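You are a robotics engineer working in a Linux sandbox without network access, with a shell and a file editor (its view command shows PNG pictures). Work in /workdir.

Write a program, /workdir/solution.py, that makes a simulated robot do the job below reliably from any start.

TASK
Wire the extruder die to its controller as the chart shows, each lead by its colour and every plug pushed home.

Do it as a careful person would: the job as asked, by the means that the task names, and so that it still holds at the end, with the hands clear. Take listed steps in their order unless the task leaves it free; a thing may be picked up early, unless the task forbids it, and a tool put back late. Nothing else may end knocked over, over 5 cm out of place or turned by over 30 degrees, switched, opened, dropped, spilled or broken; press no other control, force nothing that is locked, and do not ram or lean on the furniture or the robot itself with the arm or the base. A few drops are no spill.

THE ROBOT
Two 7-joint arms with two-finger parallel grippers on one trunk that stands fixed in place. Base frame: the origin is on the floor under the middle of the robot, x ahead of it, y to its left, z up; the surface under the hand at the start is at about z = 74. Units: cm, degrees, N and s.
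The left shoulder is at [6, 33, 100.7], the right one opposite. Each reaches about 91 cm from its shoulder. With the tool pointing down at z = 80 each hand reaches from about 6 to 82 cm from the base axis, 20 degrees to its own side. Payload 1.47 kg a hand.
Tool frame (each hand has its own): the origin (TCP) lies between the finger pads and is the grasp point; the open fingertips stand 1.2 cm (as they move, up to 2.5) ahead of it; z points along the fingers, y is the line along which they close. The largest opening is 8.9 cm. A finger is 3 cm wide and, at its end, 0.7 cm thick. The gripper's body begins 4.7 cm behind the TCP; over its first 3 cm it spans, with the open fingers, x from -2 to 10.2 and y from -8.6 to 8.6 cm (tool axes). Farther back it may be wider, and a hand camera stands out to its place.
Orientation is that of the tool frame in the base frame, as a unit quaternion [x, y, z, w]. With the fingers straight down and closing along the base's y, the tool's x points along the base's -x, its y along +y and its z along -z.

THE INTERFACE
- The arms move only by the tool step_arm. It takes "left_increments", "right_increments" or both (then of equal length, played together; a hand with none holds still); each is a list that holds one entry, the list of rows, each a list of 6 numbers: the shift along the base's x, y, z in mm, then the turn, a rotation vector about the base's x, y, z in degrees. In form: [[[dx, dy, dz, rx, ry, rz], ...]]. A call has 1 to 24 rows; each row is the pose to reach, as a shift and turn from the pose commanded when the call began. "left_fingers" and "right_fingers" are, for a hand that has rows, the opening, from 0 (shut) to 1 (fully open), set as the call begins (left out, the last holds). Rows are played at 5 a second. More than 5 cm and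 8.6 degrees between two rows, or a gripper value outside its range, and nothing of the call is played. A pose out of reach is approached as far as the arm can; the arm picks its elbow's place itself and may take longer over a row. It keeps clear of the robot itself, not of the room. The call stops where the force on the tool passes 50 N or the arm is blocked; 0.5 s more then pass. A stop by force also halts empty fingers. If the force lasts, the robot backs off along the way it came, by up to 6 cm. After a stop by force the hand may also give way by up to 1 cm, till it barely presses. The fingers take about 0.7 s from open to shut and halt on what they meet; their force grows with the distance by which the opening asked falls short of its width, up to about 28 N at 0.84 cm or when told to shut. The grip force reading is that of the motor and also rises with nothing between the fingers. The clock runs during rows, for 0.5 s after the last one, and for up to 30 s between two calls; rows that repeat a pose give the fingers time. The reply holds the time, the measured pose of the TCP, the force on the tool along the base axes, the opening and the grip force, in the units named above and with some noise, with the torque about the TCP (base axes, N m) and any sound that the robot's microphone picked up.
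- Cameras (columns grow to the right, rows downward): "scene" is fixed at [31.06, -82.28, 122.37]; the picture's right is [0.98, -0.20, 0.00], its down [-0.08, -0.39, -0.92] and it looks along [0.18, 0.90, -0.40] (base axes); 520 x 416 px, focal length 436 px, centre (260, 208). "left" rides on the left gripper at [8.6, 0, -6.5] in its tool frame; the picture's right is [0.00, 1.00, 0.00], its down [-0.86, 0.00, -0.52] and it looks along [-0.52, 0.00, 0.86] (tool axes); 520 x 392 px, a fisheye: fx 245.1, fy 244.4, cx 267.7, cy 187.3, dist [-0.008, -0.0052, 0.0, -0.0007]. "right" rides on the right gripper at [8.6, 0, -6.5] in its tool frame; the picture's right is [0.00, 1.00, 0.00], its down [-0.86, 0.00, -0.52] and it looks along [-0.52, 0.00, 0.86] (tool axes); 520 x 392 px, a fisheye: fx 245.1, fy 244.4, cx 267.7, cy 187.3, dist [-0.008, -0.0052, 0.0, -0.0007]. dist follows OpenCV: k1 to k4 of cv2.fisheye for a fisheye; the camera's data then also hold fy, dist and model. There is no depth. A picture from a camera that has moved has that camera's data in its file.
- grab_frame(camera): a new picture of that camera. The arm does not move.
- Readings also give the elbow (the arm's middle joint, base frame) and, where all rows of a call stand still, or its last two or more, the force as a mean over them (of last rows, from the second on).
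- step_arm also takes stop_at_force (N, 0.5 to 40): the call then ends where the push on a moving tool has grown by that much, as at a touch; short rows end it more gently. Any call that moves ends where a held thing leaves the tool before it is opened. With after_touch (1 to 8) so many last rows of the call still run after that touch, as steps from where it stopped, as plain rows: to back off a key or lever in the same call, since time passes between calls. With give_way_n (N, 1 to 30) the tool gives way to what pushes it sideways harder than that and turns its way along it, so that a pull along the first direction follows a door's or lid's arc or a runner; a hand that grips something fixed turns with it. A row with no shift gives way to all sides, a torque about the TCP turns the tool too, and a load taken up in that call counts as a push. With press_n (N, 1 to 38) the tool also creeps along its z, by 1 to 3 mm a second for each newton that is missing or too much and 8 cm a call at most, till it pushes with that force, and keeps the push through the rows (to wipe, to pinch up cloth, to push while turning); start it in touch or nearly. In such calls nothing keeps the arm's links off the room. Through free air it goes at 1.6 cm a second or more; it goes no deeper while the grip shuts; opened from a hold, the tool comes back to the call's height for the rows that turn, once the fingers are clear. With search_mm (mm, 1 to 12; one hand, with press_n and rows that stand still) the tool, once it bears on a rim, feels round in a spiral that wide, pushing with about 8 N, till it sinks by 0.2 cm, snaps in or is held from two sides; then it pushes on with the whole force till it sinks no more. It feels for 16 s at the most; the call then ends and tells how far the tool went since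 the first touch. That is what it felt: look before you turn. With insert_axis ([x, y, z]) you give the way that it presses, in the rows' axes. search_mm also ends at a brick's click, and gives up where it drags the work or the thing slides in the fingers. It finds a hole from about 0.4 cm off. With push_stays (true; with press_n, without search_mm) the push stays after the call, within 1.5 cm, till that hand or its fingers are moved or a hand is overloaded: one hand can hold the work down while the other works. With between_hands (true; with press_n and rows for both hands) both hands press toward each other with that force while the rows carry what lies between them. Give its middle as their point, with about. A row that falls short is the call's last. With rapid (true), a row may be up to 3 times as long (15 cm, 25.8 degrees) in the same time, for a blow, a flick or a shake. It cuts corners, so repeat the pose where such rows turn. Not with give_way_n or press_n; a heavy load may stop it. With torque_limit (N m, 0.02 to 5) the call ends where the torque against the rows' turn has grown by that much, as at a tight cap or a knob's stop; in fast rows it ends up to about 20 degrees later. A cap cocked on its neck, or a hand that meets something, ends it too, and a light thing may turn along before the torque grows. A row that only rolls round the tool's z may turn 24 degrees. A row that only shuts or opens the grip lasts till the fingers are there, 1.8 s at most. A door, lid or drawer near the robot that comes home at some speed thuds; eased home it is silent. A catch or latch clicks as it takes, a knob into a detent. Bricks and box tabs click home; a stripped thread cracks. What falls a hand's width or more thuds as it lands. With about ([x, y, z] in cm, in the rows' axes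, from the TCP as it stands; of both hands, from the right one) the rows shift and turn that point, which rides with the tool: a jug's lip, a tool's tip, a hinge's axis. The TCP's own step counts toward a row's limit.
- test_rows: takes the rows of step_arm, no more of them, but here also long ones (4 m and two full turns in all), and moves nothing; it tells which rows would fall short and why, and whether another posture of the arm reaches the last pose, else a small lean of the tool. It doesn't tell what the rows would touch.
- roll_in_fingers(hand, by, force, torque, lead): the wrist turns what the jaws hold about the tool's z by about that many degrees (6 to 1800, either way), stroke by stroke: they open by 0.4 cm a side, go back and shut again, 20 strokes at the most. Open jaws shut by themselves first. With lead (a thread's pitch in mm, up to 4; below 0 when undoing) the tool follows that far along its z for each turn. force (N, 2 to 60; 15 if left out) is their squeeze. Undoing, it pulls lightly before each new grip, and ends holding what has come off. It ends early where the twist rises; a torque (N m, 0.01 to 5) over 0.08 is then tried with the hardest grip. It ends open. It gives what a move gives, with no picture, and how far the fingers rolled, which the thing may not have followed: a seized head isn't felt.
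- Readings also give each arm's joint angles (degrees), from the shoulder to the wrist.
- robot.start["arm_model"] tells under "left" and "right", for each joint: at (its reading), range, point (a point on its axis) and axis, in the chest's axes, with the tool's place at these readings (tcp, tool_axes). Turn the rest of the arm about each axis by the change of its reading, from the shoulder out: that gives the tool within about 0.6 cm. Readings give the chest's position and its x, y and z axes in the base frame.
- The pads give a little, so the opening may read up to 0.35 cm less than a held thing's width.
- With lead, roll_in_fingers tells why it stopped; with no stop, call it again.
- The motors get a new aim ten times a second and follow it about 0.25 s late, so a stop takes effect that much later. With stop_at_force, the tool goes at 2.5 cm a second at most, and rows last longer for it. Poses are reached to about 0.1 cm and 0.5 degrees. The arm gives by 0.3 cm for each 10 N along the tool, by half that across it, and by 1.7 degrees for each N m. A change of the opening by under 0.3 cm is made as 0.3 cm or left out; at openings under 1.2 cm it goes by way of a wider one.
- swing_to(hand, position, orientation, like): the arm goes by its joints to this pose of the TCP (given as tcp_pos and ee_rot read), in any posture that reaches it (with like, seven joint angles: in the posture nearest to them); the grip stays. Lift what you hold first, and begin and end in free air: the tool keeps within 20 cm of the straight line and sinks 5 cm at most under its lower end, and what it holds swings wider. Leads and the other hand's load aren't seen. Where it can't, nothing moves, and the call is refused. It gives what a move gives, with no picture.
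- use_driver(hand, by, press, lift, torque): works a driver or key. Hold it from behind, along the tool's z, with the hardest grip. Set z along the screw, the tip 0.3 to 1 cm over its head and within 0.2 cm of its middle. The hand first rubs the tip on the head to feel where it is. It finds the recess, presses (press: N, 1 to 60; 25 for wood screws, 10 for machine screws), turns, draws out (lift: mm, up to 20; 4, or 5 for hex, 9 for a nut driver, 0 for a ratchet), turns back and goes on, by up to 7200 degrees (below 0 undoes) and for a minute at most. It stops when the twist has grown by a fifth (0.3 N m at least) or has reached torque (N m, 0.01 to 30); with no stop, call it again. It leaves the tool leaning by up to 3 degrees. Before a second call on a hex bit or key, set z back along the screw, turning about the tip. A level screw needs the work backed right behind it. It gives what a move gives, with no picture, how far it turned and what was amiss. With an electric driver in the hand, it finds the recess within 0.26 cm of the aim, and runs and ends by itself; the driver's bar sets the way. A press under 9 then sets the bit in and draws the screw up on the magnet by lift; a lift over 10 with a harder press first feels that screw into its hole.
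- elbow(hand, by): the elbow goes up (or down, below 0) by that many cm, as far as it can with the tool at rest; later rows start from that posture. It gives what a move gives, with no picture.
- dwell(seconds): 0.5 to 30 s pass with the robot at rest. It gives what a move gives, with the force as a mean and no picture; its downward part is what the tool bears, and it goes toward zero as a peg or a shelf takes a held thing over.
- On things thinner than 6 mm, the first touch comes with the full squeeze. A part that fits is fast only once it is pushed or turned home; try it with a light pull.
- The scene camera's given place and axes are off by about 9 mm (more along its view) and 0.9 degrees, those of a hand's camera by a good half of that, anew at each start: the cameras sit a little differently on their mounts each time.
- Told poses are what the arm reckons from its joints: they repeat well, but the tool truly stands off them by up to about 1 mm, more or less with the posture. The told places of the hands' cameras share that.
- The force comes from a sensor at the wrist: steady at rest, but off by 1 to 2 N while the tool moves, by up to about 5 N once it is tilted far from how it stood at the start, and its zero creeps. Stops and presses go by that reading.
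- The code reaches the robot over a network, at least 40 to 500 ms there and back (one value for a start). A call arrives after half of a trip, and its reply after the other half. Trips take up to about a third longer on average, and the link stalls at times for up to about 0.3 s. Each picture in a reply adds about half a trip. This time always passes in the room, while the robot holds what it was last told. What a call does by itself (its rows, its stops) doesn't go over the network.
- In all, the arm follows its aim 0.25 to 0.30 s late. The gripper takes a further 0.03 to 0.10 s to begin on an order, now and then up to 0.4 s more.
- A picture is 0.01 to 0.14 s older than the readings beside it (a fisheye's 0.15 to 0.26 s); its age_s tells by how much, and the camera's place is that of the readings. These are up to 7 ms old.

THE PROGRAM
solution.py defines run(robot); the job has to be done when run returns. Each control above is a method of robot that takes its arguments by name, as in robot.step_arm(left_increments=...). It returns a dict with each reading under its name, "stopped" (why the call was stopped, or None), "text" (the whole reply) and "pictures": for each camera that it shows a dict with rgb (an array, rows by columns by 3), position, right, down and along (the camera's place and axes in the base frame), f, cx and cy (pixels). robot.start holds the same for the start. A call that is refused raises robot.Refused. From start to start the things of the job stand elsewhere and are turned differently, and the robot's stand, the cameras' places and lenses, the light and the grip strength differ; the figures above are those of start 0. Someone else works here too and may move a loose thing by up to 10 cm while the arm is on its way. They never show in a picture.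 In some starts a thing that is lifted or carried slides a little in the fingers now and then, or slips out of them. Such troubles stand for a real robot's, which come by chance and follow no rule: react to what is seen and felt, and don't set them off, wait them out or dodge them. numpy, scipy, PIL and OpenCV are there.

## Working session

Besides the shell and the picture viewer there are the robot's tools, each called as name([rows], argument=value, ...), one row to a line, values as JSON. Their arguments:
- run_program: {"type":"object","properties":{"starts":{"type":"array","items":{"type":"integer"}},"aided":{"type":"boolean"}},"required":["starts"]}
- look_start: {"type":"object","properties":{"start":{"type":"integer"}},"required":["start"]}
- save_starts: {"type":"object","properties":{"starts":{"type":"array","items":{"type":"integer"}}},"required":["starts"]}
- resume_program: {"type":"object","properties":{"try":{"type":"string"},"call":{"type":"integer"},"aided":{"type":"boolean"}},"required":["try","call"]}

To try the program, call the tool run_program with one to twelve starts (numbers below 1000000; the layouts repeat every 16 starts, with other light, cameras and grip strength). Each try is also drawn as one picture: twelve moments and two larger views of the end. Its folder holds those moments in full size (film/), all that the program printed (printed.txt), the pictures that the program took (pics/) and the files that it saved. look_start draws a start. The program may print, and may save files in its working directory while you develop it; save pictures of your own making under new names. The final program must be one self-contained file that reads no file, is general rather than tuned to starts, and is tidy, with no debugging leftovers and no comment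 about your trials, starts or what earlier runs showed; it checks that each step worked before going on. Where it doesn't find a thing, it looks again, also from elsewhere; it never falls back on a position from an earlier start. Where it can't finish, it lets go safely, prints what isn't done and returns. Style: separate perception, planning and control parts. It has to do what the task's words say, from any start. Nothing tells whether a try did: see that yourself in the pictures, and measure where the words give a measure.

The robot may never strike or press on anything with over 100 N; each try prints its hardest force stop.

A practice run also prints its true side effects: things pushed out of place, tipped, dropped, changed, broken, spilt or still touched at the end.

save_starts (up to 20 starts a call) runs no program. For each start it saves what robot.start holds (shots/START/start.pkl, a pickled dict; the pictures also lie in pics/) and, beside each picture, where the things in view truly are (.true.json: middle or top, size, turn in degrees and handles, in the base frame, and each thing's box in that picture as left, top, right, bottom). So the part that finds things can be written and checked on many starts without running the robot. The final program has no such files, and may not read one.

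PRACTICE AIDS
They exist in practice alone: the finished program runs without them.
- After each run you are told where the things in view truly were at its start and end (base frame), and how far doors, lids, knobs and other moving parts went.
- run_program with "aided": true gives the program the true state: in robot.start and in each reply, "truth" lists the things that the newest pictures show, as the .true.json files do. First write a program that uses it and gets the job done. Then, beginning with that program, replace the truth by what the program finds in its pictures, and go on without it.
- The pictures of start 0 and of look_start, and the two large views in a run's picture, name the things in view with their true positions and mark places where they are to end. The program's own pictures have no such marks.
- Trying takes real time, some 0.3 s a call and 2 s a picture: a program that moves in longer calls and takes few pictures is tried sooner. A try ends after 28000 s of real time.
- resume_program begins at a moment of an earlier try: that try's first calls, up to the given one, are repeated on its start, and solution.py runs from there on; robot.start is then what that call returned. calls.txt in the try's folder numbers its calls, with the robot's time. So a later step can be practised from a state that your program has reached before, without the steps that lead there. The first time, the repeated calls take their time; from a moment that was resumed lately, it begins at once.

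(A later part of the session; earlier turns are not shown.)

```bash
cd /workdir && cat src/d_chart.py; ls runs dev; cat dev/lib.py dev/mont.py
```

```text
# ----------------------------------------------------------------------------
# Perception: the chart and the sockets' labels
# ----------------------------------------------------------------------------
def ink_of(grey):
    paper = ndimage.median_filter(np.percentile(blur(grey, 1.0), 88, axis=0), 15)
    return np.clip(1 - grey / (paper + 1.0), 0, 1).astype(np.float32)


def lettering(ink):
    """One line of print, cropped and brought to one height, or None if it is blank."""
    smooth = blur(ink, 1.0)
    full = np.percentile(smooth, 97)
    in_rows = smooth.mean(axis=1)
    runs, _ = ndimage.label(in_rows >= 0.45 * in_rows.max() + 0.55 * in_rows.min())
    rows = runs == np.bincount(runs)[1:].argmax() + 1
    columns = np.flatnonzero((smooth[rows] > 0.55 * full).sum(axis=0) > 1)
    if full < 0.15 or rows.sum() < 10 or len(columns) < 6:
        return None
    ink = ink[rows, columns[0]:columns[-1] + 1]
    return cv2.resize(ink / full, (round(24 * ink.shape[1] / ink.shape[0]), 24))


def read_labels(view, panel):
    """For each socket, the one or two words printed over it, as pictures."""
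    labels = []
    for offset in SOCKET_OFFSETS:
        right, up = grid(offset + steps(-1.96, 1.96, 0.04), steps(3.36, 0.6, -0.04))
        ink = ink_of(view.sample(view.grey, panel.at(right, up)))
        words = [lettering(ink[(up[:, 0] > low) & (up[:, 0] < low + 1.15)]) for low in (2.22, 1.1)]
        labels.append([word for word in words if word is not None])
    return labels


def lead_icons(share, pale):
    """The two ends of each drawn lead: two blocks side by side on paper, joined by a line."""
    thick = blur(share, 2.5)
    alone = cv2.blur(pale.astype(np.float32), (41, 41)) > 0.5
    ends = np.argwhere((thick == cv2.dilate(thick, disc(6))) & (thick > 0.5) & alone)[:, ::-1]
    line = cv2.dilate(1 - pale, np.ones((5, 1)))
    icons = []
    for left, right in itertools.permutations(ends[:120].astype(float), 2):
        length, rise = right - left
        if 35 < length < 160 and abs(rise) < 0.2 * length:
            along = np.linspace(left, right, 30)
            if line[tuple(along.round().astype(int).T[::-1])].mean() > 0.9 and \
                    pale[tuple((along + [0, 0.1 * length]).clip(0, len(pale) - 1).astype(int).T[::-1])].mean() > 0.8:
                icons.append(np.array([left, right]))
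    return icons


def read_chart(view):
    """For each colour, the pictures of its die and its controller label; None if not legible."""
    right, down = grid(steps(-42, 42, 0.14), steps(-24, 60, 0.14))
    wall = view.pose.at + np.stack([np.full_like(right, 40.0), -right, -down], axis=-1)
    shares, pale = colour_shares(view)
    grey = view.sample(view.grey, wall)
    paper = blur(cv2.morphologyEx(grey, cv2.MORPH_CLOSE, np.ones((17, 17))), 3.0)
    pale = view.sample(pale, wall) & (grey > 0.8 * paper)
    icons = {colour: lead_icons(view.sample(share, wall), pale) for colour, share in shares.items()}
    if not all(icons.values()):
        return None
    columns = [{colour: min(others, key=lambda icon: np.abs(icon - first)[:, 0].sum())
                for colour, others in icons.items()} for first in icons["red"]]
    rows = min(columns, key=lambda column: np.ptp(list(column.values()), axis=0)[:, 0].sum())
    order = sorted(rows, key=lambda colour: rows[colour][0, 1])
    ideal = np.array([[(end, row) for end in (0, 1)] for row in range(len(order))], float).reshape(-1, 1, 2)
    seen = np.array([rows[colour] for colour in order]).reshape(-1, 1, 2)
    warp, _ = cv2.findHomography(ideal, seen)
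    if warp is None or np.abs(cv2.perspectiveTransform(ideal, warp) - seen).max() > 4.0:
        return None
    chart = {}
    for row, colour in enumerate(order):
        strips = [np.stack(grid(steps(*span, 0.007), row + steps(-0.42, 0.42, 0.024)), axis=-1)
                  for span in ((-1.14, -0.11), (1.11, 2.03))]
        pixels = [cv2.perspectiveTransform(strip, warp).astype(np.float32) for strip in strips]
        chart[colour] = [lettering(ink_of(cv2.remap(grey, at, None, cv2.INTER_CUBIC))) for at in pixels]
    return chart if all(line is not None for lines in chart.values() for line in lines) else None


def word_match(first, second):
    """How alike two pictures of a word look, up to 1."""
    def standard(ink):
        columns = np.flatnonzero(blur(ink, 1.0).max(axis=0) >= 0.6 * min(1.0, blur(ink, 1.0).max()))
        ink = ink[:, columns[0]:columns[-1] + 1]
        scaled = blur(cv2.resize(ink, (width, 24)), 1.5)
        return (scaled - scaled.mean()) / (scaled.std() + 1e-6), ink.shape[1]

    width = first.shape[1]
    (first, first_width), (second, second_width) = standard(first), standard(second)
    return (first * second).mean() - max(0.0, abs(np.log(first_width / second_width)) - 0.3)


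def wording_match(words, line):
    """How well a label of one or two words agrees with a line of print."""
    if len(words) < 2:
        return word_match(words[0], line) if words else 0.0
    density = blur(line.mean(axis=0)[None], 2.5)[0]
    spaces = [x for x in range(10, len(density) - 10)
              if density[x] == density[x - 4:x + 5].min() and density[x] < 0.8 * density.mean()]
    return max(((word_match(words[0], line[:, :x]) + word_match(words[1], line[:, x:])) / 2 for x in spaces),
               default=0.0)


@dataclass(frozen=True)
class Reading:
    sockets: dict           # colour: socket
    merit: float
    lead: float             # over the next best way to read it


def match_sockets(lines, labels, hole_areas):
    """Which socket of a box each colour's line of the chart names."""
    merit = np.array([[wording_match(words, lines[colour])
                       - max(0.0, abs(np.log(area / PLUG_TYPES[colour].hole)) - 0.35)
                       for words, area in zip(labels, hole_areas)] for colour in COLOURS])
    (best, order), (second, _) = sorted(((merit[range(SOCKETS), order].sum(), order)
                                         for order in itertools.permutations(range(SOCKETS))), reverse=True)[:2]
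    return Reading(dict(zip(COLOURS, order)), best, best - second)


dev:
ba1.pkl
ba1.py
base.py
cam.py
e1.py
e2.py
e3.py
e4.py
e5.py
e6.py
exp.sh
f1.py
g1.py
g2.py
lib.py
mk.sh
mont.py
t_ch.py
t_ch0.py
t_col.py
t_dbg.py
t_fit.py
t_hand.py
t_lay.py
t_panel.py
t_plug.py
t_sh.py
wrap.py
x1.py
x2.py

runs:
002_start0
003_start0
003_start16
003_start32
004_start0
005_start0
006_start0
007_start0
008_start17
008_start18
008_start19
008_start20
008_start21
008_start22
008_start23
008_start24
008_start25
008_start26
008_start29
008_start48
009_start4
010_start4
011_start4
012_start4
013_start0
import sys,glob,pickle,json,time,os
sys.path.insert(0,'/workdir/dev')
from mont import mont
SRC=''.join(open(f).read() for f in sorted(glob.glob('/workdir/src/*.py')))
open('/tmp/sol.py','w').write(SRC); sys.path.insert(0,'/tmp')
from sol import *
import sol
np.set_printoptions(precision=2,suppress=True,linewidth=200)
def V(path): return View.of(pickle.load(open(path,'rb'))[0])
def bgr(a): return np.clip(a,0,255).astype(np.uint8)[...,::-1].copy()
import sys,cv2,numpy as np
def mont(ims,cols,out=None,scale=1.0):
    ims=[cv2.imread(i) if isinstance(i,str) else i for i in ims]
    ims=[cv2.cvtColor(i,cv2.COLOR_GRAY2BGR) if i.ndim==2 else i for i in ims]
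    if scale!=1: ims=[cv2.resize(i,None,fx=scale,fy=scale,interpolation=cv2.INTER_CUBIC if scale>1 else cv2.INTER_AREA) for i in ims]
    H=max(i.shape[0] for i in ims);W=max(i.shape[1] for i in ims)
    rows=(len(ims)+cols-1)//cols
    M=np.zeros((rows*H,cols*W,3),np.uint8)
    for k,i in enumerate(ims): M[k//cols*H:k//cols*H+i.shape[0],k%cols*W:k%cols*W+i.shape[1]]=i
    if out: cv2.imwrite(out,M)
    return M
if __name__=='__main__':
    mont(sys.argv[4:],int(sys.argv[2]),sys.argv[1],float(sys.argv[3]))
```

```bash
cd /workdir && ls runs/011_start4 | head -30; ls runs/011_start4/film; ls runs/ -d runs/*.png 2>/dev/null; nproc; free -g | head -2; head -c 9000 runs/011_start4/log.txt
```

```text
cal.pk
calls.txt
film
film.png
log.txt
pics
printed.txt
solution.py
v002l.pk
v002l.png
v004r.pk
v004r.png
v006l.pk
v006l.png
v012l.pk
v012l.png
v014l.pk
v014l.png
v016l.pk
v016l.png
v018l.pk
v018l.png
v020l.pk
v020l.png
v022l.pk
v022l.png
v024r.pk
v024r.png
v029r.pk
v029r.png
00_0s.png
01_49s.png
02_93s.png
03_159s.png
04_227s.png
05_354s.png
06_502s.png
07_752s.png
08_880s.png
09_1090s.png
10_1310s.png
11_1616s.png
runs/
2
               total        used        free      shared  buff/cache   available
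Mem:               3           0           3           0           0           3
  1 t2 l n5 fing=1 [ 42.96  22.99 100.88] y-0 l17.9 F0,-0,0 g 8.88 J34,-32,-14,144,-17,52,-150
  2 PIC v002l
  3 t4 r n5 fing=1 [ 42.94 -10.99 100.89] y0 l17.7 F-0,0,-0 g 8.88 J62,-22,-24,134,-25,54,-129
  4 PIC v004r
  5 t6 l n5 fing=1 [ 54.04  22.46 107.52] y0 l-13.0 F-0,-0,-0 g 8.88 J32,16,-26,79,8,100,-173
  6 PIC v006l
  7 t7 r n4  [ 42.94 -20.63 100.9 ] y0 l17.8 F-1,-0,-0 g 8.88 J57,-34,-30,142,-30,56,-137
  8 t10 l n10 fing=0.16 [44.67 25.08 78.31] y-0 l14.2 F0,0,0 g 1.36 J33,3,-22,156,-12,7,-157
  9 t13 l n17 stop=3 [44.74 25.1  76.84] y0 l14.1 F0,-0,0 g 1.36 J32,7,-21,156,-10,4,-159 the force on the tool changed by as much
 10 t14 l n4  [44.69 25.13 86.28] y0 l13.8 F0,-0,0 g 1.36 J33,-13,-22,153,-17,26,-154
--- BENCH 74.04794026136436
 11 t16 l n5 fing=1 [48.98 13.52 93.4 ] y-1 l18.1 F-0,0,-0 g 8.88 J39,-7,-12,136,-16,36,-142
 12 PIC v012l
 13 t18 l n4 fing=1 [57.56 13.31 88.9 ] y-0 l25.9 F0,-0,0 g 8.88 J36,9,-15,129,-21,19,-139
 14 PIC v014l
 15 t20 l n4 fing=1 [56.52 13.31 85.99] y-15 l11.8 F-0,-0,0 g 8.88 J26,14,-5,122,-0,32,-174
 16 PIC v016l
 17 t22 l n5 fing=1 [59.04 13.18 84.01] y15 l14.5 F0,0,0 g 8.88 J35,21,-13,116,-8,32,-135
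 18 PIC v018l
 19 t25 l n8 fing=1 [55.97 13.08 86.94] y50 l11.8 F0,0,0 g 8.88 J44,18,-20,113,-7,47,-100
 20 PIC v020l
--- PANEL Panel(middle=array([63.95, 13.51, 78.95]), yaw=np.float64(-0.4396842996369877)) [ 0.16  0.03  0.35 -0.32  0.13 -0.33] [0.28 0.13 0.27 0.12 0.68]
 21 t28 l n8 fing=1 [ 54.88  22.54 107.02] y-0 l-13.1 F0,-0,-0 g 8.88 J24,17,-16,77,7,99,-172
 22 PIC v022l
 23 t30 r n5 fing=1 [ 54.1  -24.52 107.22] y-0 l-12.9 F-0,0,-0 g 8.88 J28,15,-23,81,7,99,-175
 24 PIC v024r
 25 t33 r n10 fing=0.16 [ 45.69 -25.77  78.3 ] y-0 l13.9 F-0,-0,-0 g 1.36 J29,4,-19,154,-9,8,-161
 26 t35 r n17 stop=3 [ 45.71 -25.74  76.79] y-0 l13.9 F-1,0,-0 g 1.36 J28,8,-17,154,-7,5,-162 the force on the tool changed by as much
 27 t37 r n4  [ 45.71 -25.79  86.26] y0 l13.9 F-1,-0,0 g 1.36 J28,-11,-18,152,-13,25,-159
--- BENCH 74.00118234681342
 28 t38 r n4 fing=1 [ 49.11 -16.45  93.13] y4 l18.2 F-0,0,0 g 8.83 J33,-10,-11,139,-14,34,-151
 29 PIC v029r
 30 t40 r n4 fing=1 [ 56.8  -16.17  88.9 ] y5 l25.8 F-1,0,0 g 8.83 J31,6,-12,134,-17,16,-150
 31 PIC v031r
 32 t42 r n4 fing=1 [ 55.84 -15.87  85.86] y20 l12.2 F-0,0,0 g 8.83 J-3,13,22,125,-8,31,-175
 33 PIC v033r
 34 t44 r n5 fing=1 [ 58.63 -15.95  83.9 ] y-10 l13.9 F-0,0,0 g 8.83 J8,19,12,120,-20,31,-135
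 35 PIC v035r
 36 t47 r n8 fing=1 [ 55.63 -16.25  86.86] y-45 l11.9 F-0,-0,0 g 8.83 J13,14,9,118,-19,45,-100
 37 PIC v037r
--- PANEL Panel(middle=array([ 63.63, -15.48,  78.9 ]), yaw=np.float64(4.962635346710078)) [-0.2   0.1   0.83 -0.46  0.54 -0.25] [0.32 0.3  0.15 0.15 0.68]
 38 t49 r n8 fing=1 [ 54.58 -24.5  107.06] y-0 l-12.7 F-0,0,-0 g 8.83 J-0,15,11,80,-0,98,-169
 39 PIC v039r
 40 t51 l n3  [ 54.86  27.01 107.04] y-0 l-13.1 F0,-0,0 g 8.88 J14,15,-9,79,4,99,-175
 41 t53 r n9 fing=1 [ 61.84  -6.94 113.92] y0 l45.5 F-1,0,1 g 8.83 J10,-0,20,106,-35,38,-129
 42 PIC v042r
    reading 4.34 1.32
    reading -1.93 0.02
    reading -1.42 0.04
    reading 4.48 0.73
--- CHART [('die', {'red': 0, 'black': 2, 'green': 1, 'yellow': 3, 'blue': 4}), ('controller', {'red': 1, 'black': 0, 'green': 3, 'yellow': 2, 'blue': 4})]
 43 t55 r n3  [ 61.78 -11.55 113.9 ] y0 l45.5 F-2,0,0 g 8.83 J7,-5,17,112,-30,33,-136
 44 t56 l n3 fing=1 [ 54.96  22.51 107.01] y-0 l-13.1 F0,0,0 g 8.88 J16,17,-7,77,4,99,-170
 45 PIC v045l
 46 t59 r n9 fing=1 [ 54.62 -24.4  107.03] y0 l-12.6 F-0,-0,-0 g 8.83 J2,15,8,80,0,98,-170
 47 PIC v047r
    loose bla 58,-20,-88 | bla 57,32,95 | bla 92,-38,82 | blu 50,22,100 | blu 59,-29,-79 | gre 51,-32,-96 | gre 56,20,84 | red 46,-20,-82 | red 39,31,98 | yel 43,20,81 | yel 35,-31,-100
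=== NEXT ('die', 'black [56.83 32.07 74.65] y95 p-0', 'EXACT gap2.6 w1.30 c0.00 y95 roll0 [56.93 30.97 76.94]', 'err [-0.26 -0.11  0.05] dy-1')
 48 t64 l n13 fing=0.33 [56.8  32.08 87.71] y95 l0.0 F0,-0,0 g 2.88 J17,14,-17,116,5,52,-87
 49 PIC v049l
--- CLOSE black [56.82 32.27 74.65] y96 p-0 EXACT gap2.6 w1.30 c0.00 y96 roll0 [56.93 31.18 76.94] err [-0.06 -0.12  0.05] dy-0
 50 t66 l n6 fing=0.29 [57.04 30.74 78.48] y96 l14.0 F0,-0,0 g 2.56 J26,27,-20,116,-7,42,-71
 51 t69 l n7 stop=4 [56.86 31.22 76.91] y96 l14.1 F-0,0,0 g 2.56 J26,28,-20,117,-7,40,-71
 52 t70 l n1 fing=0 [56.87 31.2  76.92] y96 l14.1 F0,-0,0 g 1.32 J26,28,-20,117,-7,40,-71
 53 t75 l n21  [56.75 13.63 83.72] y-1 l14.1 F-0,0,-0 g 1.32 J23,17,-1,123,-10,27,-150
 54 t76 l n4  [58.24 13.52 81.21] y-0 l14.0 F-0,0,0 g 1.32 J22,22,-1,120,-11,25,-149
 55 t79 l n8 stop=5 [60.21 13.54 81.24] y-1 l14.0 F0,0,0 g 1.32 J21,25,-0,116,-10,27,-151
 56 t83 l n3 pres=24 sear=5 [61.58 13.59 81.3 ] y-1 l12.6 F-1,0,1 g 1.32 J19,27,1,112,-9,30,-153 the left tool went since the first touch heard: snap it sank and bears again, or is held from
--- PUSH die black True off [0.05 0.06 0.05] turn [ 0.23  1.44 -0.13]
 57 t84 l n1 fing=0.27 [61.58 13.59 81.3 ] y-1 l12.6 F-0,0,0 g 2.4 J19,27,1,112,-9,30,-153
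 58 t86 l n5  [60.45 13.64 86.1 ] y-1 l12.6 F0,-0,0 g 2.4 J19,20,2,113,-9,36,-153
 59 t88 l n7 fing=1 [ 54.99  22.52 107.17] y-0 l-12.7 F-0,0,0 g 8.88 J8,17,3,77,2,99,-169
 60 PIC v060l
 61 PIC v061r
    loose bla 58,-20,-90 | bla 93,-37,60 | blu 50,22,100 | blu 59,-29,-79 | gre 51,-32,-95 | gre 56,20,84 | red 46,-20,-82 | red 39,31,98 | yel 43,20,81 | yel 35,-31,-100
=== NEXT ('controller', 'black [ 58.08 -19.8   74.6 ] y-90 p0', 'rough gap2.4 w1.30 c1.18 y-90 roll0 [ 58.08 -19.8   76.61]', 'err [-0.23  0.18  0.  ] dy1')
 62 t93 r n13 fing=0.33 [ 58.14 -19.8   87.59] y-90 l0.2 F-0,0,0 g 2.92 J13,19,2,109,-1,53,-76
 63 PIC v063r
--- CLOSE black [ 57.97 -19.91  74.6 ] y-92 p0 rough gap2.4 w1.30 c1.78 y-92 roll0 [ 57.97 -19.91  77.01] err [-0.12  0.06  0.  ] dy-1
 64 t95 r n5 fing=0.27 [ 58.68 -19.59  83.71] y-92 l-1.5 F0,0,-0 g 2.44 J13,18,1,118,-2,35,-72 stops so far: 1, the hardest at 76 N the force on the tool passed its limit a
>>> Trying again: the right hand was stopped on its way: stopped in row 5 (right hand): the force on the tool passed its limit at 76 N (the readings are from after the stop); the commanded pose is now the measured one.
 65 PIC v065l
 66 t99 r n13 fing=1 [ 54.56 -24.59 106.97] y0 l-12.7 F-0,0,-0 g 8.88 J-0,15,12,80,-2,98,-168 stops so far: 1, the hardest at 76 N
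 67 PIC v067r
    loose bla 58,-20,-89 | bla 92,-37,58 | blu 50,22,100 | blu 59,-29,-79 | gre 51,-32,-95 | gre 56,20,84 | red 46,-20,-83 | red 39,31,98 | yel 43,20,82 | yel 35,-31,-100
=== NEXT ('controller', 'blue [ 59.17 -28.88  74.6 ] y-79 p-0', 'EXACT gap2.4 w1.60 c0.10 y-79 roll0 [ 58.96 -27.8   76.9 ]', 'err [-0.06  0.08  0.  ] dy1')
 68 t104 r n11 fing=0.33 [ 59.16 -28.93  87.55] y-79 l0.2 F0,0,-0 g 2.95 J2,18,2,110,-1,53,-96 stops so far: 1, the hardest at 76 N
 69 PIC v069r
--- CLOSE blue [ 59.16 -28.99  74.6 ] y-80 p-0 EXACT gap2.4 w1.60 c0.10 y-80 roll0 [ 58.95 -27.9   76.9 ] err [0.04 0.04 0.  ] dy0
 70 t106 r n6 fing=0.27 [ 59.45 -27.34  84.04] y-80 l12.8 F-3,1,3 g 2.35 J12,18,-2,118,-20,39,-74 stops so far: 2, the hardest at 76 N the force on the tool passed its limit a
>>> Trying again: the right hand was stopped on its way: stopped in row 5 (right hand): the force on the tool passed its limit at 68 N (the readings are from after the stop); the commanded pose is now the measured one.
 71 PIC v071l
 72 t109 r n12 fing=1 [ 54.6  -24.62 106.97] y0 l-12.7 F0,-0,-0 g 8.88 J0,15,11,80,-1,98,-169 stops so far: 2, the hardest at 76 N
 73 PIC v073r
    loose bla 58,-20,-90 | bla 92,-37,57 | blu 50,22,100 | blu 59,-29,-79 | gre 51,-32,-95 | gre 56,20,85 | red 46,-20,-82 | red 39,31,97 | yel 43,20,82 | yel 35,-31,-100
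=== NEXT ('die', 'green [55.65 19.68 74.65] y85 p0', 'EXACT gap2.6 w1.30 c0.00 y85 roll0 [55.56 18.58 76.94]', 'err [-0.32 -0.09  0.05] dy0')
 74 t114 l n12 fing=0.33 [55.63 19.65 87.54] y85 l-0.5 F0,0,0 g 2.88 J17,14,-2,115,1,51,-81 stops so far: 2, the hardest at 76 N
 75 PIC v075l
--- CLOSE green [55.65 19.97 74.65] y85 p-0 EXACT gap2.6 w1.30 c0.00 y85 roll0 [55.56 18.87 76.94] err [-0.02 -0.07  0.05] dy0
 76 t116 l n6 fing=0.29 [55.56 18.52 78.53] y85 l14.1 F0,0,0 g 2.56 J25,26,-5,114,-16,45,-62 stops so far: 2, the hardest at 76 N
 77 t118 l n7 stop=4 [55.57 18.83 76.95] y85 l14.1 F0,0,0 g 2.56 J25,28,-5,114,-17,43,-61 stops so far: 2, the hardest at 76 N
 78 t120 l n1 fing=0 [55.57 18.84 76.95] y85 l14.0 F0,-0,0 g 1.32 J25,28,-5,114,-17,42,-62 stops so far: 2, the hardest at 76 N
 79 t124 l n18  [57.72 17.54 81.22] y-0 l14.4 F0,0,0 g 1.32 J9,19,8,125,-16,23,-150 stops so far: 2, the hardest at 76 N
 80 t126 l n8 stop=5 [59.79 17.57 81.31] y-0 l13.8 F0,0,0 g 1.32 J8,22,8,120,-16,26,-151 stops so far: 2, the hardest at 76 N
 81 t130 l n3 pres=24 sear=5 [61.61 17.56 81.31] y-0 l12.3 F-1,1,-0 g 1.32 J8,26,9,114,-15,30,-153 the left tool went since the first touch heard: snap stops so far: 2, the hardest at 76 N it sank and bears again, or is held from
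--- PUSH die green True off [0.09 0.05 0.03] turn [0.44 1.71 0.12]
 82 t131 l n1 
```

View /workdir/start0/pics/000_scene.png

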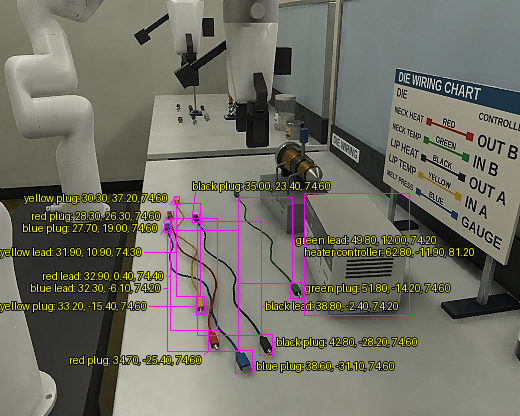

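```bash
cd /workdir && grep -E "===|---|>>>|END" runs/011_start4/log.txt | cut -c1-170 | head -70; ls runs/011_start4/*r.png | tr '\n' ' ' | sed 's#runs/011_start4/##g' | cut -c1-900
```

```text
--- BENCH 74.04794026136436
--- PANEL Panel(middle=array([63.95, 13.51, 78.95]), yaw=np.float64(-0.4396842996369877)) [ 0.16  0.03  0.35 -0.32  0.13 -0.33] [0.28 0.13 0.27 0.12 0.68]
--- BENCH 74.00118234681342
--- PANEL Panel(middle=array([ 63.63, -15.48,  78.9 ]), yaw=np.float64(4.962635346710078)) [-0.2   0.1   0.83 -0.46  0.54 -0.25] [0.32 0.3  0.15 0.15 0.68]
--- CHART [('die', {'red': 0, 'black': 2, 'green': 1, 'yellow': 3, 'blue': 4}), ('controller', {'red': 1, 'black': 0, 'green': 3, 'yellow': 2, 'blue': 4})]
=== NEXT ('die', 'black [56.83 32.07 74.65] y95 p-0', 'EXACT gap2.6 w1.30 c0.00 y95 roll0 [56.93 30.97 76.94]', 'err [-0.26 -0.11  0.05] dy-1')
--- CLOSE black [56.82 32.27 74.65] y96 p-0 EXACT gap2.6 w1.30 c0.00 y96 roll0 [56.93 31.18 76.94] err [-0.06 -0.12  0.05] dy-0
--- PUSH die black True off [0.05 0.06 0.05] turn [ 0.23  1.44 -0.13]
=== NEXT ('controller', 'black [ 58.08 -19.8   74.6 ] y-90 p0', 'rough gap2.4 w1.30 c1.18 y-90 roll0 [ 58.08 -19.8   76.61]', 'err [-0.23  0.18  0.  ] dy1')
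--- CLOSE black [ 57.97 -19.91  74.6 ] y-92 p0 rough gap2.4 w1.30 c1.78 y-92 roll0 [ 57.97 -19.91  77.01] err [-0.12  0.06  0.  ] dy-1
>>> Trying again: the right hand was stopped on its way: stopped in row 5 (right hand): the force on the tool passed its limit at 76 N (the readings are from after the st
=== NEXT ('controller', 'blue [ 59.17 -28.88  74.6 ] y-79 p-0', 'EXACT gap2.4 w1.60 c0.10 y-79 roll0 [ 58.96 -27.8   76.9 ]', 'err [-0.06  0.08  0.  ] dy1')
--- CLOSE blue [ 59.16 -28.99  74.6 ] y-80 p-0 EXACT gap2.4 w1.60 c0.10 y-80 roll0 [ 58.95 -27.9   76.9 ] err [0.04 0.04 0.  ] dy0
>>> Trying again: the right hand was stopped on its way: stopped in row 5 (right hand): the force on the tool passed its limit at 68 N (the readings are from after the st
=== NEXT ('die', 'green [55.65 19.68 74.65] y85 p0', 'EXACT gap2.6 w1.30 c0.00 y85 roll0 [55.56 18.58 76.94]', 'err [-0.32 -0.09  0.05] dy0')
--- CLOSE green [55.65 19.97 74.65] y85 p-0 EXACT gap2.6 w1.30 c0.00 y85 roll0 [55.56 18.87 76.94] err [-0.02 -0.07  0.05] dy0
--- PUSH die green True off [0.09 0.05 0.03] turn [0.44 1.71 0.12]
=== NEXT ('controller', 'green [ 51.09 -28.56  74.6 ] y-93 p-0', 'EXACT gap2.6 w1.30 c0.00 y-93 roll0 [ 51.14 -27.46  76.89]', 'err [-0.14  0.07  0.  ] dy0')
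--- CLOSE green [ 51.   -28.71  74.6 ] y-93 p-0 EXACT gap2.6 w1.30 c0.00 y-93 roll0 [ 51.07 -27.61  76.89] err [ 0.01 -0.01  0.  ] dy-0
--- PUSH controller green True off [ 0.25 -0.12 -0.02] turn [-0.03  1.7  -0.01]
=== NEXT ('die', 'blue [50.3  22.13 74.65] y97 p0', 'EXACT gap2.9 w1.60 c0.00 y97 roll0 [50.43 21.04 76.93]', 'err [-0.23 -0.08  0.05] dy-1')
--- CLOSE blue [50.26 22.33 74.65] y97 p-0 EXACT gap2.9 w1.60 c0.00 y97 roll0 [50.4  21.24 76.93] err [-0.02 -0.06  0.05] dy-1
--- PUSH die blue True off [0.1  0.1  0.04] turn [ 0.14  1.42 -0.44]
=== NEXT ('controller', 'red [ 46.1  -20.31  74.6 ] y-82 p0', 'EXACT gap2.6 w1.30 c0.00 y-82 roll0 [ 45.95 -19.21  76.89]', 'err [-0.1   0.11  0.  ] dy-0')
--- CLOSE red [ 46.06 -20.44  74.6 ] y-82 p-0 EXACT gap2.6 w1.30 c0.00 y-82 roll0 [ 45.91 -19.35  76.89] err [0.02 0.06 0.  ] dy0
--- PUSH controller red True off [ 0.48 -0.04  0.  ] turn [-0.14  1.6   0.17]
=== NEXT ('controller', 'blue [ 59.16 -28.89  74.6 ] y-82 p-0', 'EXACT gap2.4 w1.60 c0.10 y-82 roll0 [ 59.01 -27.8   76.9 ]', 'err [-0.16 -0.03  0.  ] dy1')
--- CLOSE blue [ 59.23 -29.    74.6 ] y-83 p-0 rough gap2.3 w1.60 c1.46 y-83 roll12 [ 58.73 -29.06  76.96] err [-0.04  0.03  0.  ] dy-0
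=== NEXT ('controller', 'blue [ 56.35 -29.97  74.6 ] y-83 p-0', 'EXACT gap2.9 w1.60 c0.00 y-83 roll0 [ 56.21 -28.88  76.88]', 'err [-0.08  0.06  0.  ] dy0')
--- CLOSE blue [ 56.31 -30.1   74.6 ] y-83 p-0 EXACT gap2.9 w1.60 c0.00 y-83 roll0 [ 56.17 -29.01  76.88] err [ 0.05 -0.    0.  ] dy0
--- PUSH controller blue True off [ 5.34 -1.48 -0.03] turn [0.77 1.18 8.44]
=== NEXT ('die', 'red [39.79 26.1  74.65] y96 p-0', 'EXACT gap2.6 w1.30 c0.00 y96 roll0 [39.89 25.   76.94]', 'err [-0.25 -0.16  0.05] dy-0')
--- CLOSE red [39.72 26.34 74.65] y95 p0 EXACT gap2.6 w1.30 c0.00 y95 roll0 [39.82 25.24 76.94] err [ 0.   -0.12  0.05] dy-1
--- PUSH die red True off [0.04 0.11 0.03] turn [ 0.39  1.59 -0.18]
=== NEXT ('die', 'yellow [43.08 20.13 74.65] y83 p0', 'EXACT gap2.6 w1.30 c0.00 y83 roll0 [42.95 19.04 76.94]', 'err [-0.07 -0.01  0.05] dy0')
--- CLOSE yellow [43.11 20.22 74.65] y83 p-0 EXACT gap2.6 w1.30 c0.00 y83 roll0 [42.97 19.13 76.94] err [ 0.02 -0.03  0.05] dy-0
--- PUSH die yellow True off [0.06 0.07 0.05] turn [ 0.59  1.69 -0.32]
=== NEXT ('controller', 'yellow [ 34.76 -30.66  74.6 ] y-105 p-0', 'EXACT gap2.6 w1.30 c0.00 y-105 roll0 [ 35.05 -29.59  76.89]', 'err [-0.2   0.16  0.  ] dy-0')
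--- CLOSE yellow [ 34.58 -30.85  74.6 ] y-105 p-0 EXACT gap2.6 w1.30 c0.00 y-105 roll0 [ 34.86 -29.79  76.89] err [0.04 0.03 0.  ] dy-0
--- PUSH controller yellow False off [ 1.18 -0.23 -0.15] turn [0.44 1.65 0.28]
>>> Trying again: the yellow plug didn't go into the controller.
=== NEXT ('controller', 'yellow [ 53.57 -17.66  74.6 ] y-3 p-0', 'EXACT gap2.6 w1.30 c0.00 y-3 roll0 [ 52.47 -17.6   76.89]', 'err [-0.04  0.12  0.  ] dy1')
--- CLOSE yellow [ 53.68 -17.73  74.6 ] y-3 p-0 EXACT gap2.6 w1.30 c0.00 y-3 roll0 [ 52.58 -17.67  76.89] err [0.08 0.06 0.  ] dy1
--- PUSH controller yellow False off [ 1.34 -0.43  0.21] turn [0.78 2.12 1.63]
>>> Trying again: the yellow plug didn't go into the controller.
=== NEXT ('controller', 'black [ 58.12 -25.55  74.6 ] y-90 p0', 'rough gap2.4 w1.30 c1.35 y-90 roll0 [ 58.13 -26.45  76.61]', 'err [-0.17 -0.08  0.  ] dy-1')
--- CLOSE black [ 58.21 -25.68  74.6 ] y-89 p-0 rough gap2.4 w1.30 c1.35 y-89 roll0 [ 58.22 -26.58  76.61] err [-0.05  0.01  0.  ] dy0
=== NEXT ('controller', 'black [ 55.66 -25.69  74.6 ] y-93 p0', 'rough gap2.4 w1.30 c1.35 y-93 roll0 [ 55.61 -26.59  76.61]', 'err [-0.14  0.06 -0.1 ] dy-0')
--- CLOSE black [ 55.68 -25.74  74.6 ] y-93 p-0 rough gap2.4 w1.30 c1.35 y-93 roll0 [ 55.63 -26.64  76.61] err [-0.09  0.07 -0.1 ] dy0
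=== NEXT ('controller', 'black [ 55.64 -25.58  74.6 ] y-93 p0', 'rough gap2.4 w1.30 c1.35 y-93 roll0 [ 55.59 -26.48  76.61]', 'err [-0.25  0.13 -0.1 ] dy-0')
--- CLOSE black [ 55.54 -25.8   74.6 ] y-94 p-0 EXACT gap2.1 w1.30 c0.10 y-94 roll0 [ 55.62 -24.7   76.91] err [-0.03  0.04 -0.1 ] dy-1
--- PUSH controller black False off [ 0.13  0.11 -0.73] turn [-0.22  0.78 -0.39]
>>> Trying again: the black plug didn't go into the controller.
=== NEXT ('controller', 'black [ 51.7  -15.61  74.6 ] y-18 p0', 'rough gap2.4 w1.30 c2.00 y-18 roll0 [ 50.08 -15.09  77.01]', 'err [ 0.04  0.11 -0.2 ] dy-1')
--- CLOSE black [ 51.83 -15.75  74.6 ] y-18 p-0 rough gap2.4 w1.30 c2.00 y-18 roll0 [ 50.21 -15.23  77.01] err [ 0.21  0.03 -0.2 ] dy-1
=== NEXT ('controller', 'black [ 51.47 -15.12  74.6 ] y-21 p0', 'rough gap2.4 w1.30 c1.35 y-21 roll0 [ 50.63 -14.79  76.61]', 'err [-0.12  0.16 -0.2 ] dy-0')
--- CLOSE black [ 51.55 -15.23  74.6 ] y-21 p-0 rough gap2.4 w1.30 c1.35 y-21 roll0 [ 50.71 -14.9   76.61] err [-0.01  0.08 -0.2 ] dy-0
=== NEXT ('controller', 'black [ 51.27 -15.01  74.6 ] y-23 p0', 'EXACT gap2.6 w1.30 c0.00 y-23 roll0 [ 50.26 -14.58  76.89]', 'err [-0.03  0.2  -0.2 ] dy-1')
--- CLOSE black [ 51.37 -15.15  74.6 ] y-22 p-0 EXACT gap2.6 w1.30 c0.00 y-22 roll0 [ 50.35 -14.74  76.89] err [ 0.12  0.11 -0.2 ] dy0
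--- PUSH controller black False off [ 0.17  0.34 -0.55] turn [-0.27  1.22 -0.11]
>>> Trying again: the black plug didn't go into the controller.
=== NEXT ('controller', 'yellow [ 53.45 -17.89  74.6 ] y-4 p-0', 'rough gap2.0 w1.30 c1.67 y-4 roll22 [ 53.37 -18.9   77.09]', 'err [0.03 0.19 0.  ] dy1')
--- CLOSE yellow [ 53.46 -17.92  74.6 ] y-5 p-0 rough gap2.0 w1.30 c1.67 y-5 roll22 [ 53.38 -18.92  77.09] err [0.04 0.17 0.  ] dy0
>>> Trying again: the right hand was stopped on its way: it fell short.
=== NEXT ('controller', 'black [ 51.99 -15.05  74.6 ] y-17 p0', 'EXACT gap2.1 w1.30 c0.10 y-17 roll0 [ 50.93 -14.72  76.91]', 'err [-0.08  0.14 -0.2 ] dy-0')
--- CLOSE black [ 52.12 -15.15  74.6 ] y-18 p-0 rough gap2.4 w1.30 c1.54 y-18 roll0 [ 50.5  -14.62  76.61] err [ 0.07  0.09 -0.2 ] dy-1
=== NEXT ('controller', 'yellow [ 53.42 -17.93  74.6 ] y-5 p-0', 'EXACT gap2.6 w1.30 c0.00 y-5 roll0 [ 52.33 -17.85  76.89]', 'err [0.01 0.15 0.  ] dy0')
--- CLOSE yellow [ 53.5  -17.94  74.6 ] y-4 p-0 EXACT gap2.6 w1.30 c0.00 y-4 roll0 [ 52.4  -17.86  76.89] err [0.08 0.15 0.  ] dy1
--- PUSH controller yellow False off [ 1.25 -0.18  0.58] turn [-0.22  1.92  1.53]
>>> Trying again: the yellow plug didn't go into the controller.
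v004r.png v024r.png v029r.png v031r.png v033r.png v035r.png v037r.png v039r.png v042r.png v047r.png v061r.png v063r.png v067r.png v069r.png v073r.png v086r.png v088r.png v099r.png v114r.png v116r.png v127r.png v129r.png v139r.png v141r.png v152r.png v165r.png v178r.png v180r.png v195r.png v197r.png v212r.png v214r.png v224r.png v226r.png v236r.png v238r.png v254r.png v256r.png v266r.png v268r.png v278r.png v280r.png v296r.png v298r.png v302r.png v304r.png v314r.png v316r.png v331r.png v333r.png v349r.png v351r.png v366r.png v368r.png v384r.png v386r.png v401r.png v403r.png v419r.png v421r.png v436r.png v438r.png v454r.png v456r.png v471r.png v473r.png v489r.png v491r.png v506r.png v508r.png v524r.png v526r.png v541r.png v543r.png v559r.png v561r.png v576r.png v578r.png v594r.png v596r.png v611r.png v613r.png v629r.png v631r.png v645r.png v647r.png v663r.png v665r.png v679r.png v681r.png 
```

```bash
cd /workdir/runs/011_start4 && python3 ../../dev/mont.py /tmp/m.png 3 1.0 v047r.png v139r.png v212r.png v266r.png v278r.png v314r.png
```

```text
(no output)
```

View /tmp/m.png

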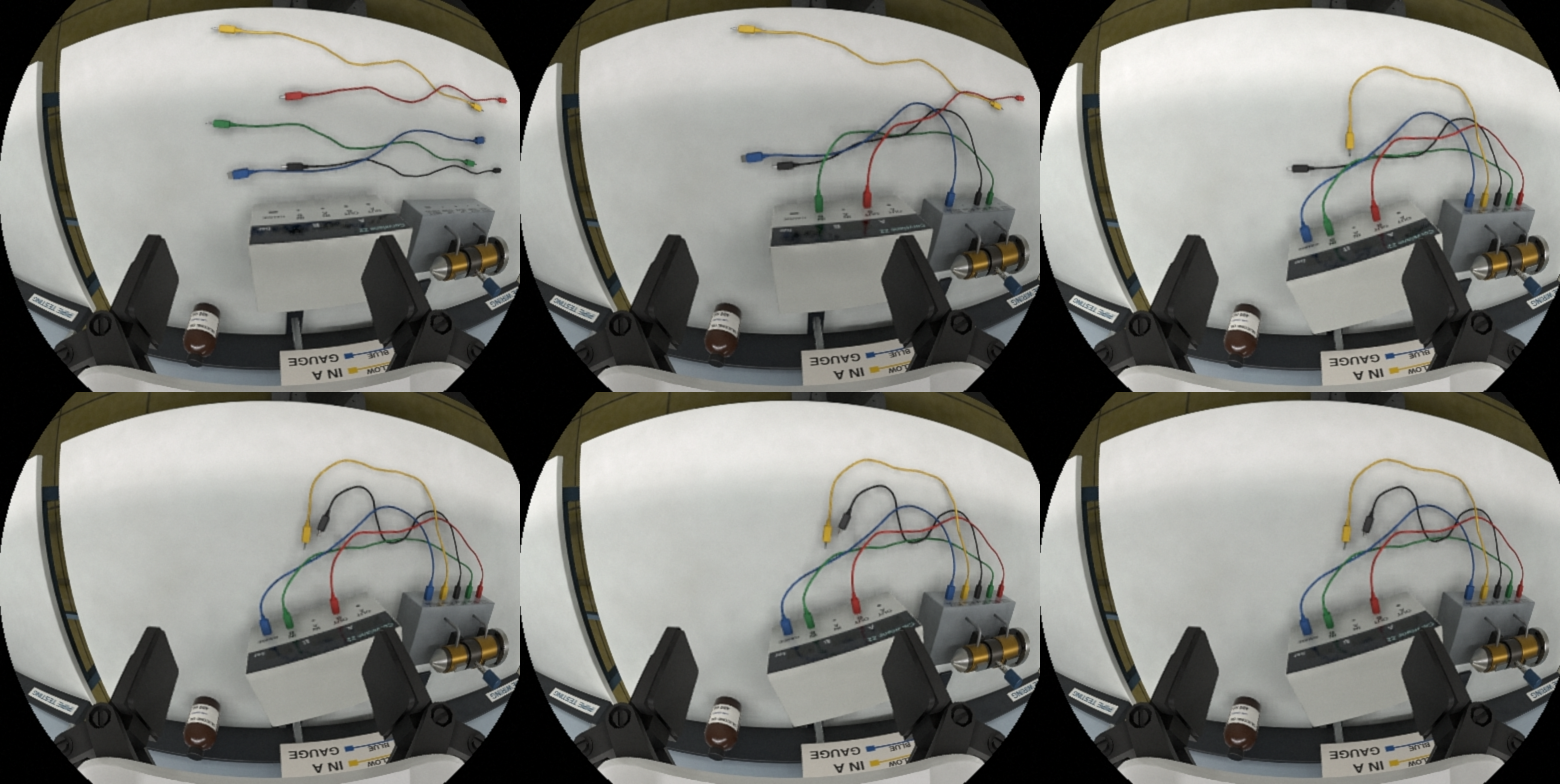

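```bash
cd /workdir && cat dev/x1.py; cut -c1-230 runs/012_start4/log.txt | head -60
```

```text
_hb=hand_blocks
def hand_blocks(tool,gap):
    b=_hb(tool,gap); b[8]=Block(tool,(-3.0,-7.3,-16.0),(3.0,7.3,-7.0)); return b
def exp(robot):
    job=loadjob(robot,'011_start4'); L,Rr=job.stations; a=Rr.arm
    for k,yaw in enumerate((-10,-100,-175)):
        a.travel(Pose(np.array([38.,-46,98]),tool_axes(yaw)),[],2.6)
        p=robot.r.grab_frame(camera='scene')['pictures']['scene']; _pk.dump((p,a.pose.at,a.pose.axes,a.gap),open(f'hand{k}.pkl','wb'))
    def ph(self,station,colour,held):
        arm, inward = station.arm, station.panel.inward
        tip = arm.pose.carrying(held).to_world([BODY_LENGTH / 2 + PLUG_TYPES[colour].pin, 0.0, 0.0])
        def show(t,r): log('   #',t,'off',station.home_of(colour).pose.to_local(arm.pose.carrying(held).at),'F %.1f'%(-arm.force@inward),arm.force,'snap' in r['text'],r['stopped'])
        r=arm.step([arm.pose]*3,press_n=9.0,search_mm=5.0,insert_axis=inward.tolist(),about=(tip-arm.pose.at).tolist()); show('search',r)
        for k in range(16):
            r=arm.step([arm.pose.shifted(0.08*inward)]*3); show(k,r)
            if station.home_of(colour).pose.to_local(arm.pose.carrying(held).at)[0]>0.35 or -arm.force@inward>32: break
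        r=arm.step([arm.pose.shifted(-0.5*inward)]*3); show('relax',r)
        return True
    Wiring.push_home=ph
    for st,c in ((Rr,'green'),(Rr,'blue'),(L,'red')):
        for _ in range(3):
            for s in job.stations: job.overlook(s)
            P=job.loose_plugs(); e=job.plug_for(st,c,P); g=job.grip_for(st,*e,[p for p,_ in P])
            try: job.connect(st,e[0],g)
            except Setback as x: log('SETBACK',x); job.recover(st,c); break
            if c in st.seated: break
  1 t61 r n9 fing=0.29 [ 38.05 -46.02  97.94] y-10 l-0.2 F-0,-0,-0 g 2.64 J18,-30,-35,138,-18,69,-175
  2 t65 r n13 fing=0.29 [ 37.97 -45.99  98.01] y-100 l-0.1 F0,-0,-0 g 2.64 J1,-26,-20,138,-10,67,-94
  3 t68 r n11 fing=0.29 [ 38.05 -46.    98.02] y-175 l0.3 F0,-0,-0 g 2.64 J-12,-25,-8,138,-4,66,-24
  4 PIC v004l
  5 t73 r n21 fing=1 [ 52.57 -27.16 105.84] y-22 l-10.2 F-0,-0,0 g 8.88 J14,7,-9,92,4,91,-153
  6 t74 r n4 fing=1 [ 54.64 -24.5  107.05] y0 l-13.0 F-0,-1,0 g 8.88 J14,15,-6,79,3,99,-172
  7 PIC v007r
    loose bla 58,-20,-88 | bla 57,32,95 | bla 93,-37,60 | blu 50,22,100 | blu 59,-29,-80 | gre 51,-32,-95 | gre 56,20,84 | red 46,-20,-82 | red 39,31,98 | yel 43,20,81 | yel 35,-31,-100
  8 t80 r n14 fing=0.33 [ 50.73 -31.77  87.55] y-96 l-0.0 F0,0,0 g 2.88 J13,3,-12,130,1,47,-83
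  9 PIC v009r
--- CLOSE green [ 50.65 -31.98  74.6 ] y-95 p-0 EXACT gap2.6 w1.30 c0.00 y-95 roll0 [ 50.75 -30.88  76.89] err [-0.02  0.03  0.  ] dy1
 10 t83 r n6 fing=0.29 [ 50.81 -30.49  78.53] y-95 l14.2 F0,0,1 g 2.56 J18,16,-10,130,-18,39,-63
 11 t85 r n7 stop=4 [ 50.73 -30.89  76.86] y-96 l14.0 F0,0,0 g 2.56 J18,19,-11,130,-18,36,-62
 12 t86 r n1 fing=0 [ 50.73 -30.88  76.87] y-96 l14.0 F0,0,0 g 1.32 J18,18,-11,130,-18,36,-62
 13 t90 r n20  [ 57.81 -20.05  81.17] y5 l13.8 F-1,-0,0 g 1.32 J8,18,6,126,-11,22,-162
 14 t92 r n8 stop=5 [ 59.76 -19.84  81.17] y5 l13.8 F-0,-0,-0 g 1.32 J7,21,7,122,-10,24,-164
 15 t104 r n3 pres=9 sear=5 [ 61.08 -19.8   81.08] y5 l14.5 F-1,-0,1 g 1.27 J6,23,7,120,-11,23,-163 the right tool went since the first touc it sank and bears again, or is held from
   # search off [-0.39 -0.06 -0.08] F 1.3 [-1.3 -0.4  0.8] False stopped in row 3 (right hand): it sank and bears again, or is held from two sides; the commanded pose is now the measured one
 16 t105 r n3  [ 61.08 -19.8   81.09] y5 l14.4 F-3,-1,1 g 1.27 J6,23,7,120,-11,24,-163
   # 0 off [-0.4  -0.06 -0.07] F 2.9 [-2.8 -0.9  1.1] False None
 17 t107 r n3  [ 61.09 -19.8   81.09] y5 l14.3 F-6,-0,2 g 1.27 J6,23,7,119,-11,24,-163
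   # 1 off [-0.39 -0.06 -0.07] F 5.6 [-5.6 -0.5  2.3] False None
 18 t108 r n3  [ 61.09 -19.8   81.09] y5 l14.3 F-6,-0,2 g 1.27 J6,23,7,119,-11,24,-163
   # 2 off [-0.39 -0.06 -0.07] F 5.6 [-5.6 -0.5  2.3] False None
 19 t109 r n3  [ 61.09 -19.8   81.1 ] y5 l14.3 F-8,-1,3 g 1.27 J6,23,7,119,-11,24,-163
   # 3 off [-0.39 -0.07 -0.06] F 8.0 [-7.9 -1.1  3.3] False None
 20 t110 r n3  [ 61.09 -19.79  81.1 ] y5 l14.3 F-11,-2,6 g 1.27 J6,23,7,119,-11,24,-163
   # 4 off [-0.39 -0.06 -0.06] F 11.2 [-11.1  -2.2   5.8] False None
 21 t112 r n3  [ 61.1  -19.79  81.1 ] y5 l14.2 F-13,-3,7 g 1.27 J6,23,7,119,-11,24,-163
   # 5 off [-0.39 -0.06 -0.07] F 13.6 [-13.4  -2.8   6.9] False None
 22 t113 r n3  [ 61.14 -19.8   81.11] y5 l14.0 F-16,-2,8 g 1.27 J6,23,7,119,-11,24,-163
   # 6 off [-0.35 -0.07 -0.06] F 15.6 [-15.5  -2.4   7.8] False None
 23 t114 r n3  [ 61.14 -19.8   81.11] y5 l14.0 F-16,-2,8 g 1.27 J6,23,7,119,-11,24,-163
   # 7 off [-0.35 -0.07 -0.06] F 15.9 [-15.8  -2.3   7.8] False None
 24 t115 r n3  [ 61.5  -19.75  81.11] y5 l14.2 F-9,-2,5 g 1.27 J6,24,7,118,-11,24,-163 heard: snap
   # 8 off [ 0.01 -0.05 -0.06] F 9.3 [-9.2 -1.6  4.9] True None
 25 t116 r n3  [ 61.5  -19.75  81.11] y5 l14.2 F-11,-2,5 g 1.27 J6,24,7,118,-11,24,-163
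   # 9 off [ 0.01 -0.05 -0.06] F 11.1 [-11.   -1.9   5.4] False None
 26 t118 r n3  [ 61.51 -19.75  81.12] y5 l14.0 F-13,-2,6 g 1.27 J6,24,7,118,-11,25,-163
   # 10 off [ 0.02 -0.06 -0.05] F 13.5 [-13.3  -2.4   6.5] False None
 27 t119 r n3  [ 61.51 -19.74  81.12] y5 l14.0 F-13,-3,7 g 1.27 J6,24,7,118,-11,25,-163
   # 11 off [ 0.02 -0.05 -0.05] F 13.5 [-13.3  -2.6   6.6] False None
 28 t120 r n3  [ 61.52 -19.75  81.12] y5 l13.9 F-16,-3,8 g 1.27 J6,24,7,118,-11,25,-163
   # 12 off [ 0.02 -0.05 -0.05] F 16.5 [-16.3  -2.7   7.8] False None
 29 t121 r n3  [ 61.53 -19.74  81.13] y5 l13.7 F-18,-3,9 g 1.27 J6,24,7,118,-11,25,-163
   # 13 off [ 0.03 -0.05 -0.05] F 18.6 [-18.4  -2.9   8.6] False None
 30 t122 r n3  [ 61.53 -19.74  81.14] y5 l13.6 F-21,-4,10 g 1.27 J6,24,7,118,-11,25,-163
   # 14 off [ 0.02 -0.05 -0.04] F 21.1 [-20.9  -3.6   9.5] False None
 31 t124 r n3  [ 61.53 -19.74  81.14] y5 l13.6 F-21,-4,9 g 1.27 J6,24,7,118,-11,25,-163
   # 15 off [ 0.02 -0.05 -0.04] F 21.1 [-20.8  -3.9   9.3] False None
 32 t125 r n3  [ 61.52 -19.74  81.12] y5 l14.0 F-11,-2,5 g 1.32 J6,24,7,118,-11,25,-163
   # relax off [ 0.03 -0.05 -0.05] F 11.2 [-11.1  -2.    5.1] False None
 33 t127 r n1 fing=0.27 [ 61.52 -19.74  81.12] y5 l13.9 F-0,0,-0 g 2.4 J6,24,7,118,-11,25,-163
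 34 t128 r n5  [ 60.71 -19.85  85.92] y5 l14.4 F-0,0,0 g 2.4 J5,17,10,119,-9,30,-164
 35 PIC v035l
 36 t131 r n7 fing=1 [ 54.57 -24.49 106.99] y-0 l-12.9 F0,-1,0 g 8.88 J0,15,11,80,-0,98,-169
 37 PIC v037r
    loose bla 57,32,95 | bla 58,-19,-87 | bla 92,-37,61 | blu 50,22,100 | blu 59,-29,-80 | gre 56,20,87 | red 46,-20,-82 | red 39,31,98 | yel 43,20,81 | yel 35,-31,-100
 38 t136 r n12 fing=0.33 [ 59.24 -28.83  92.6 ] y-79 l-0.1 F0,0,0 g 2.95 J3,14,2,106,-0,60,-96
 39 PIC v039r
```

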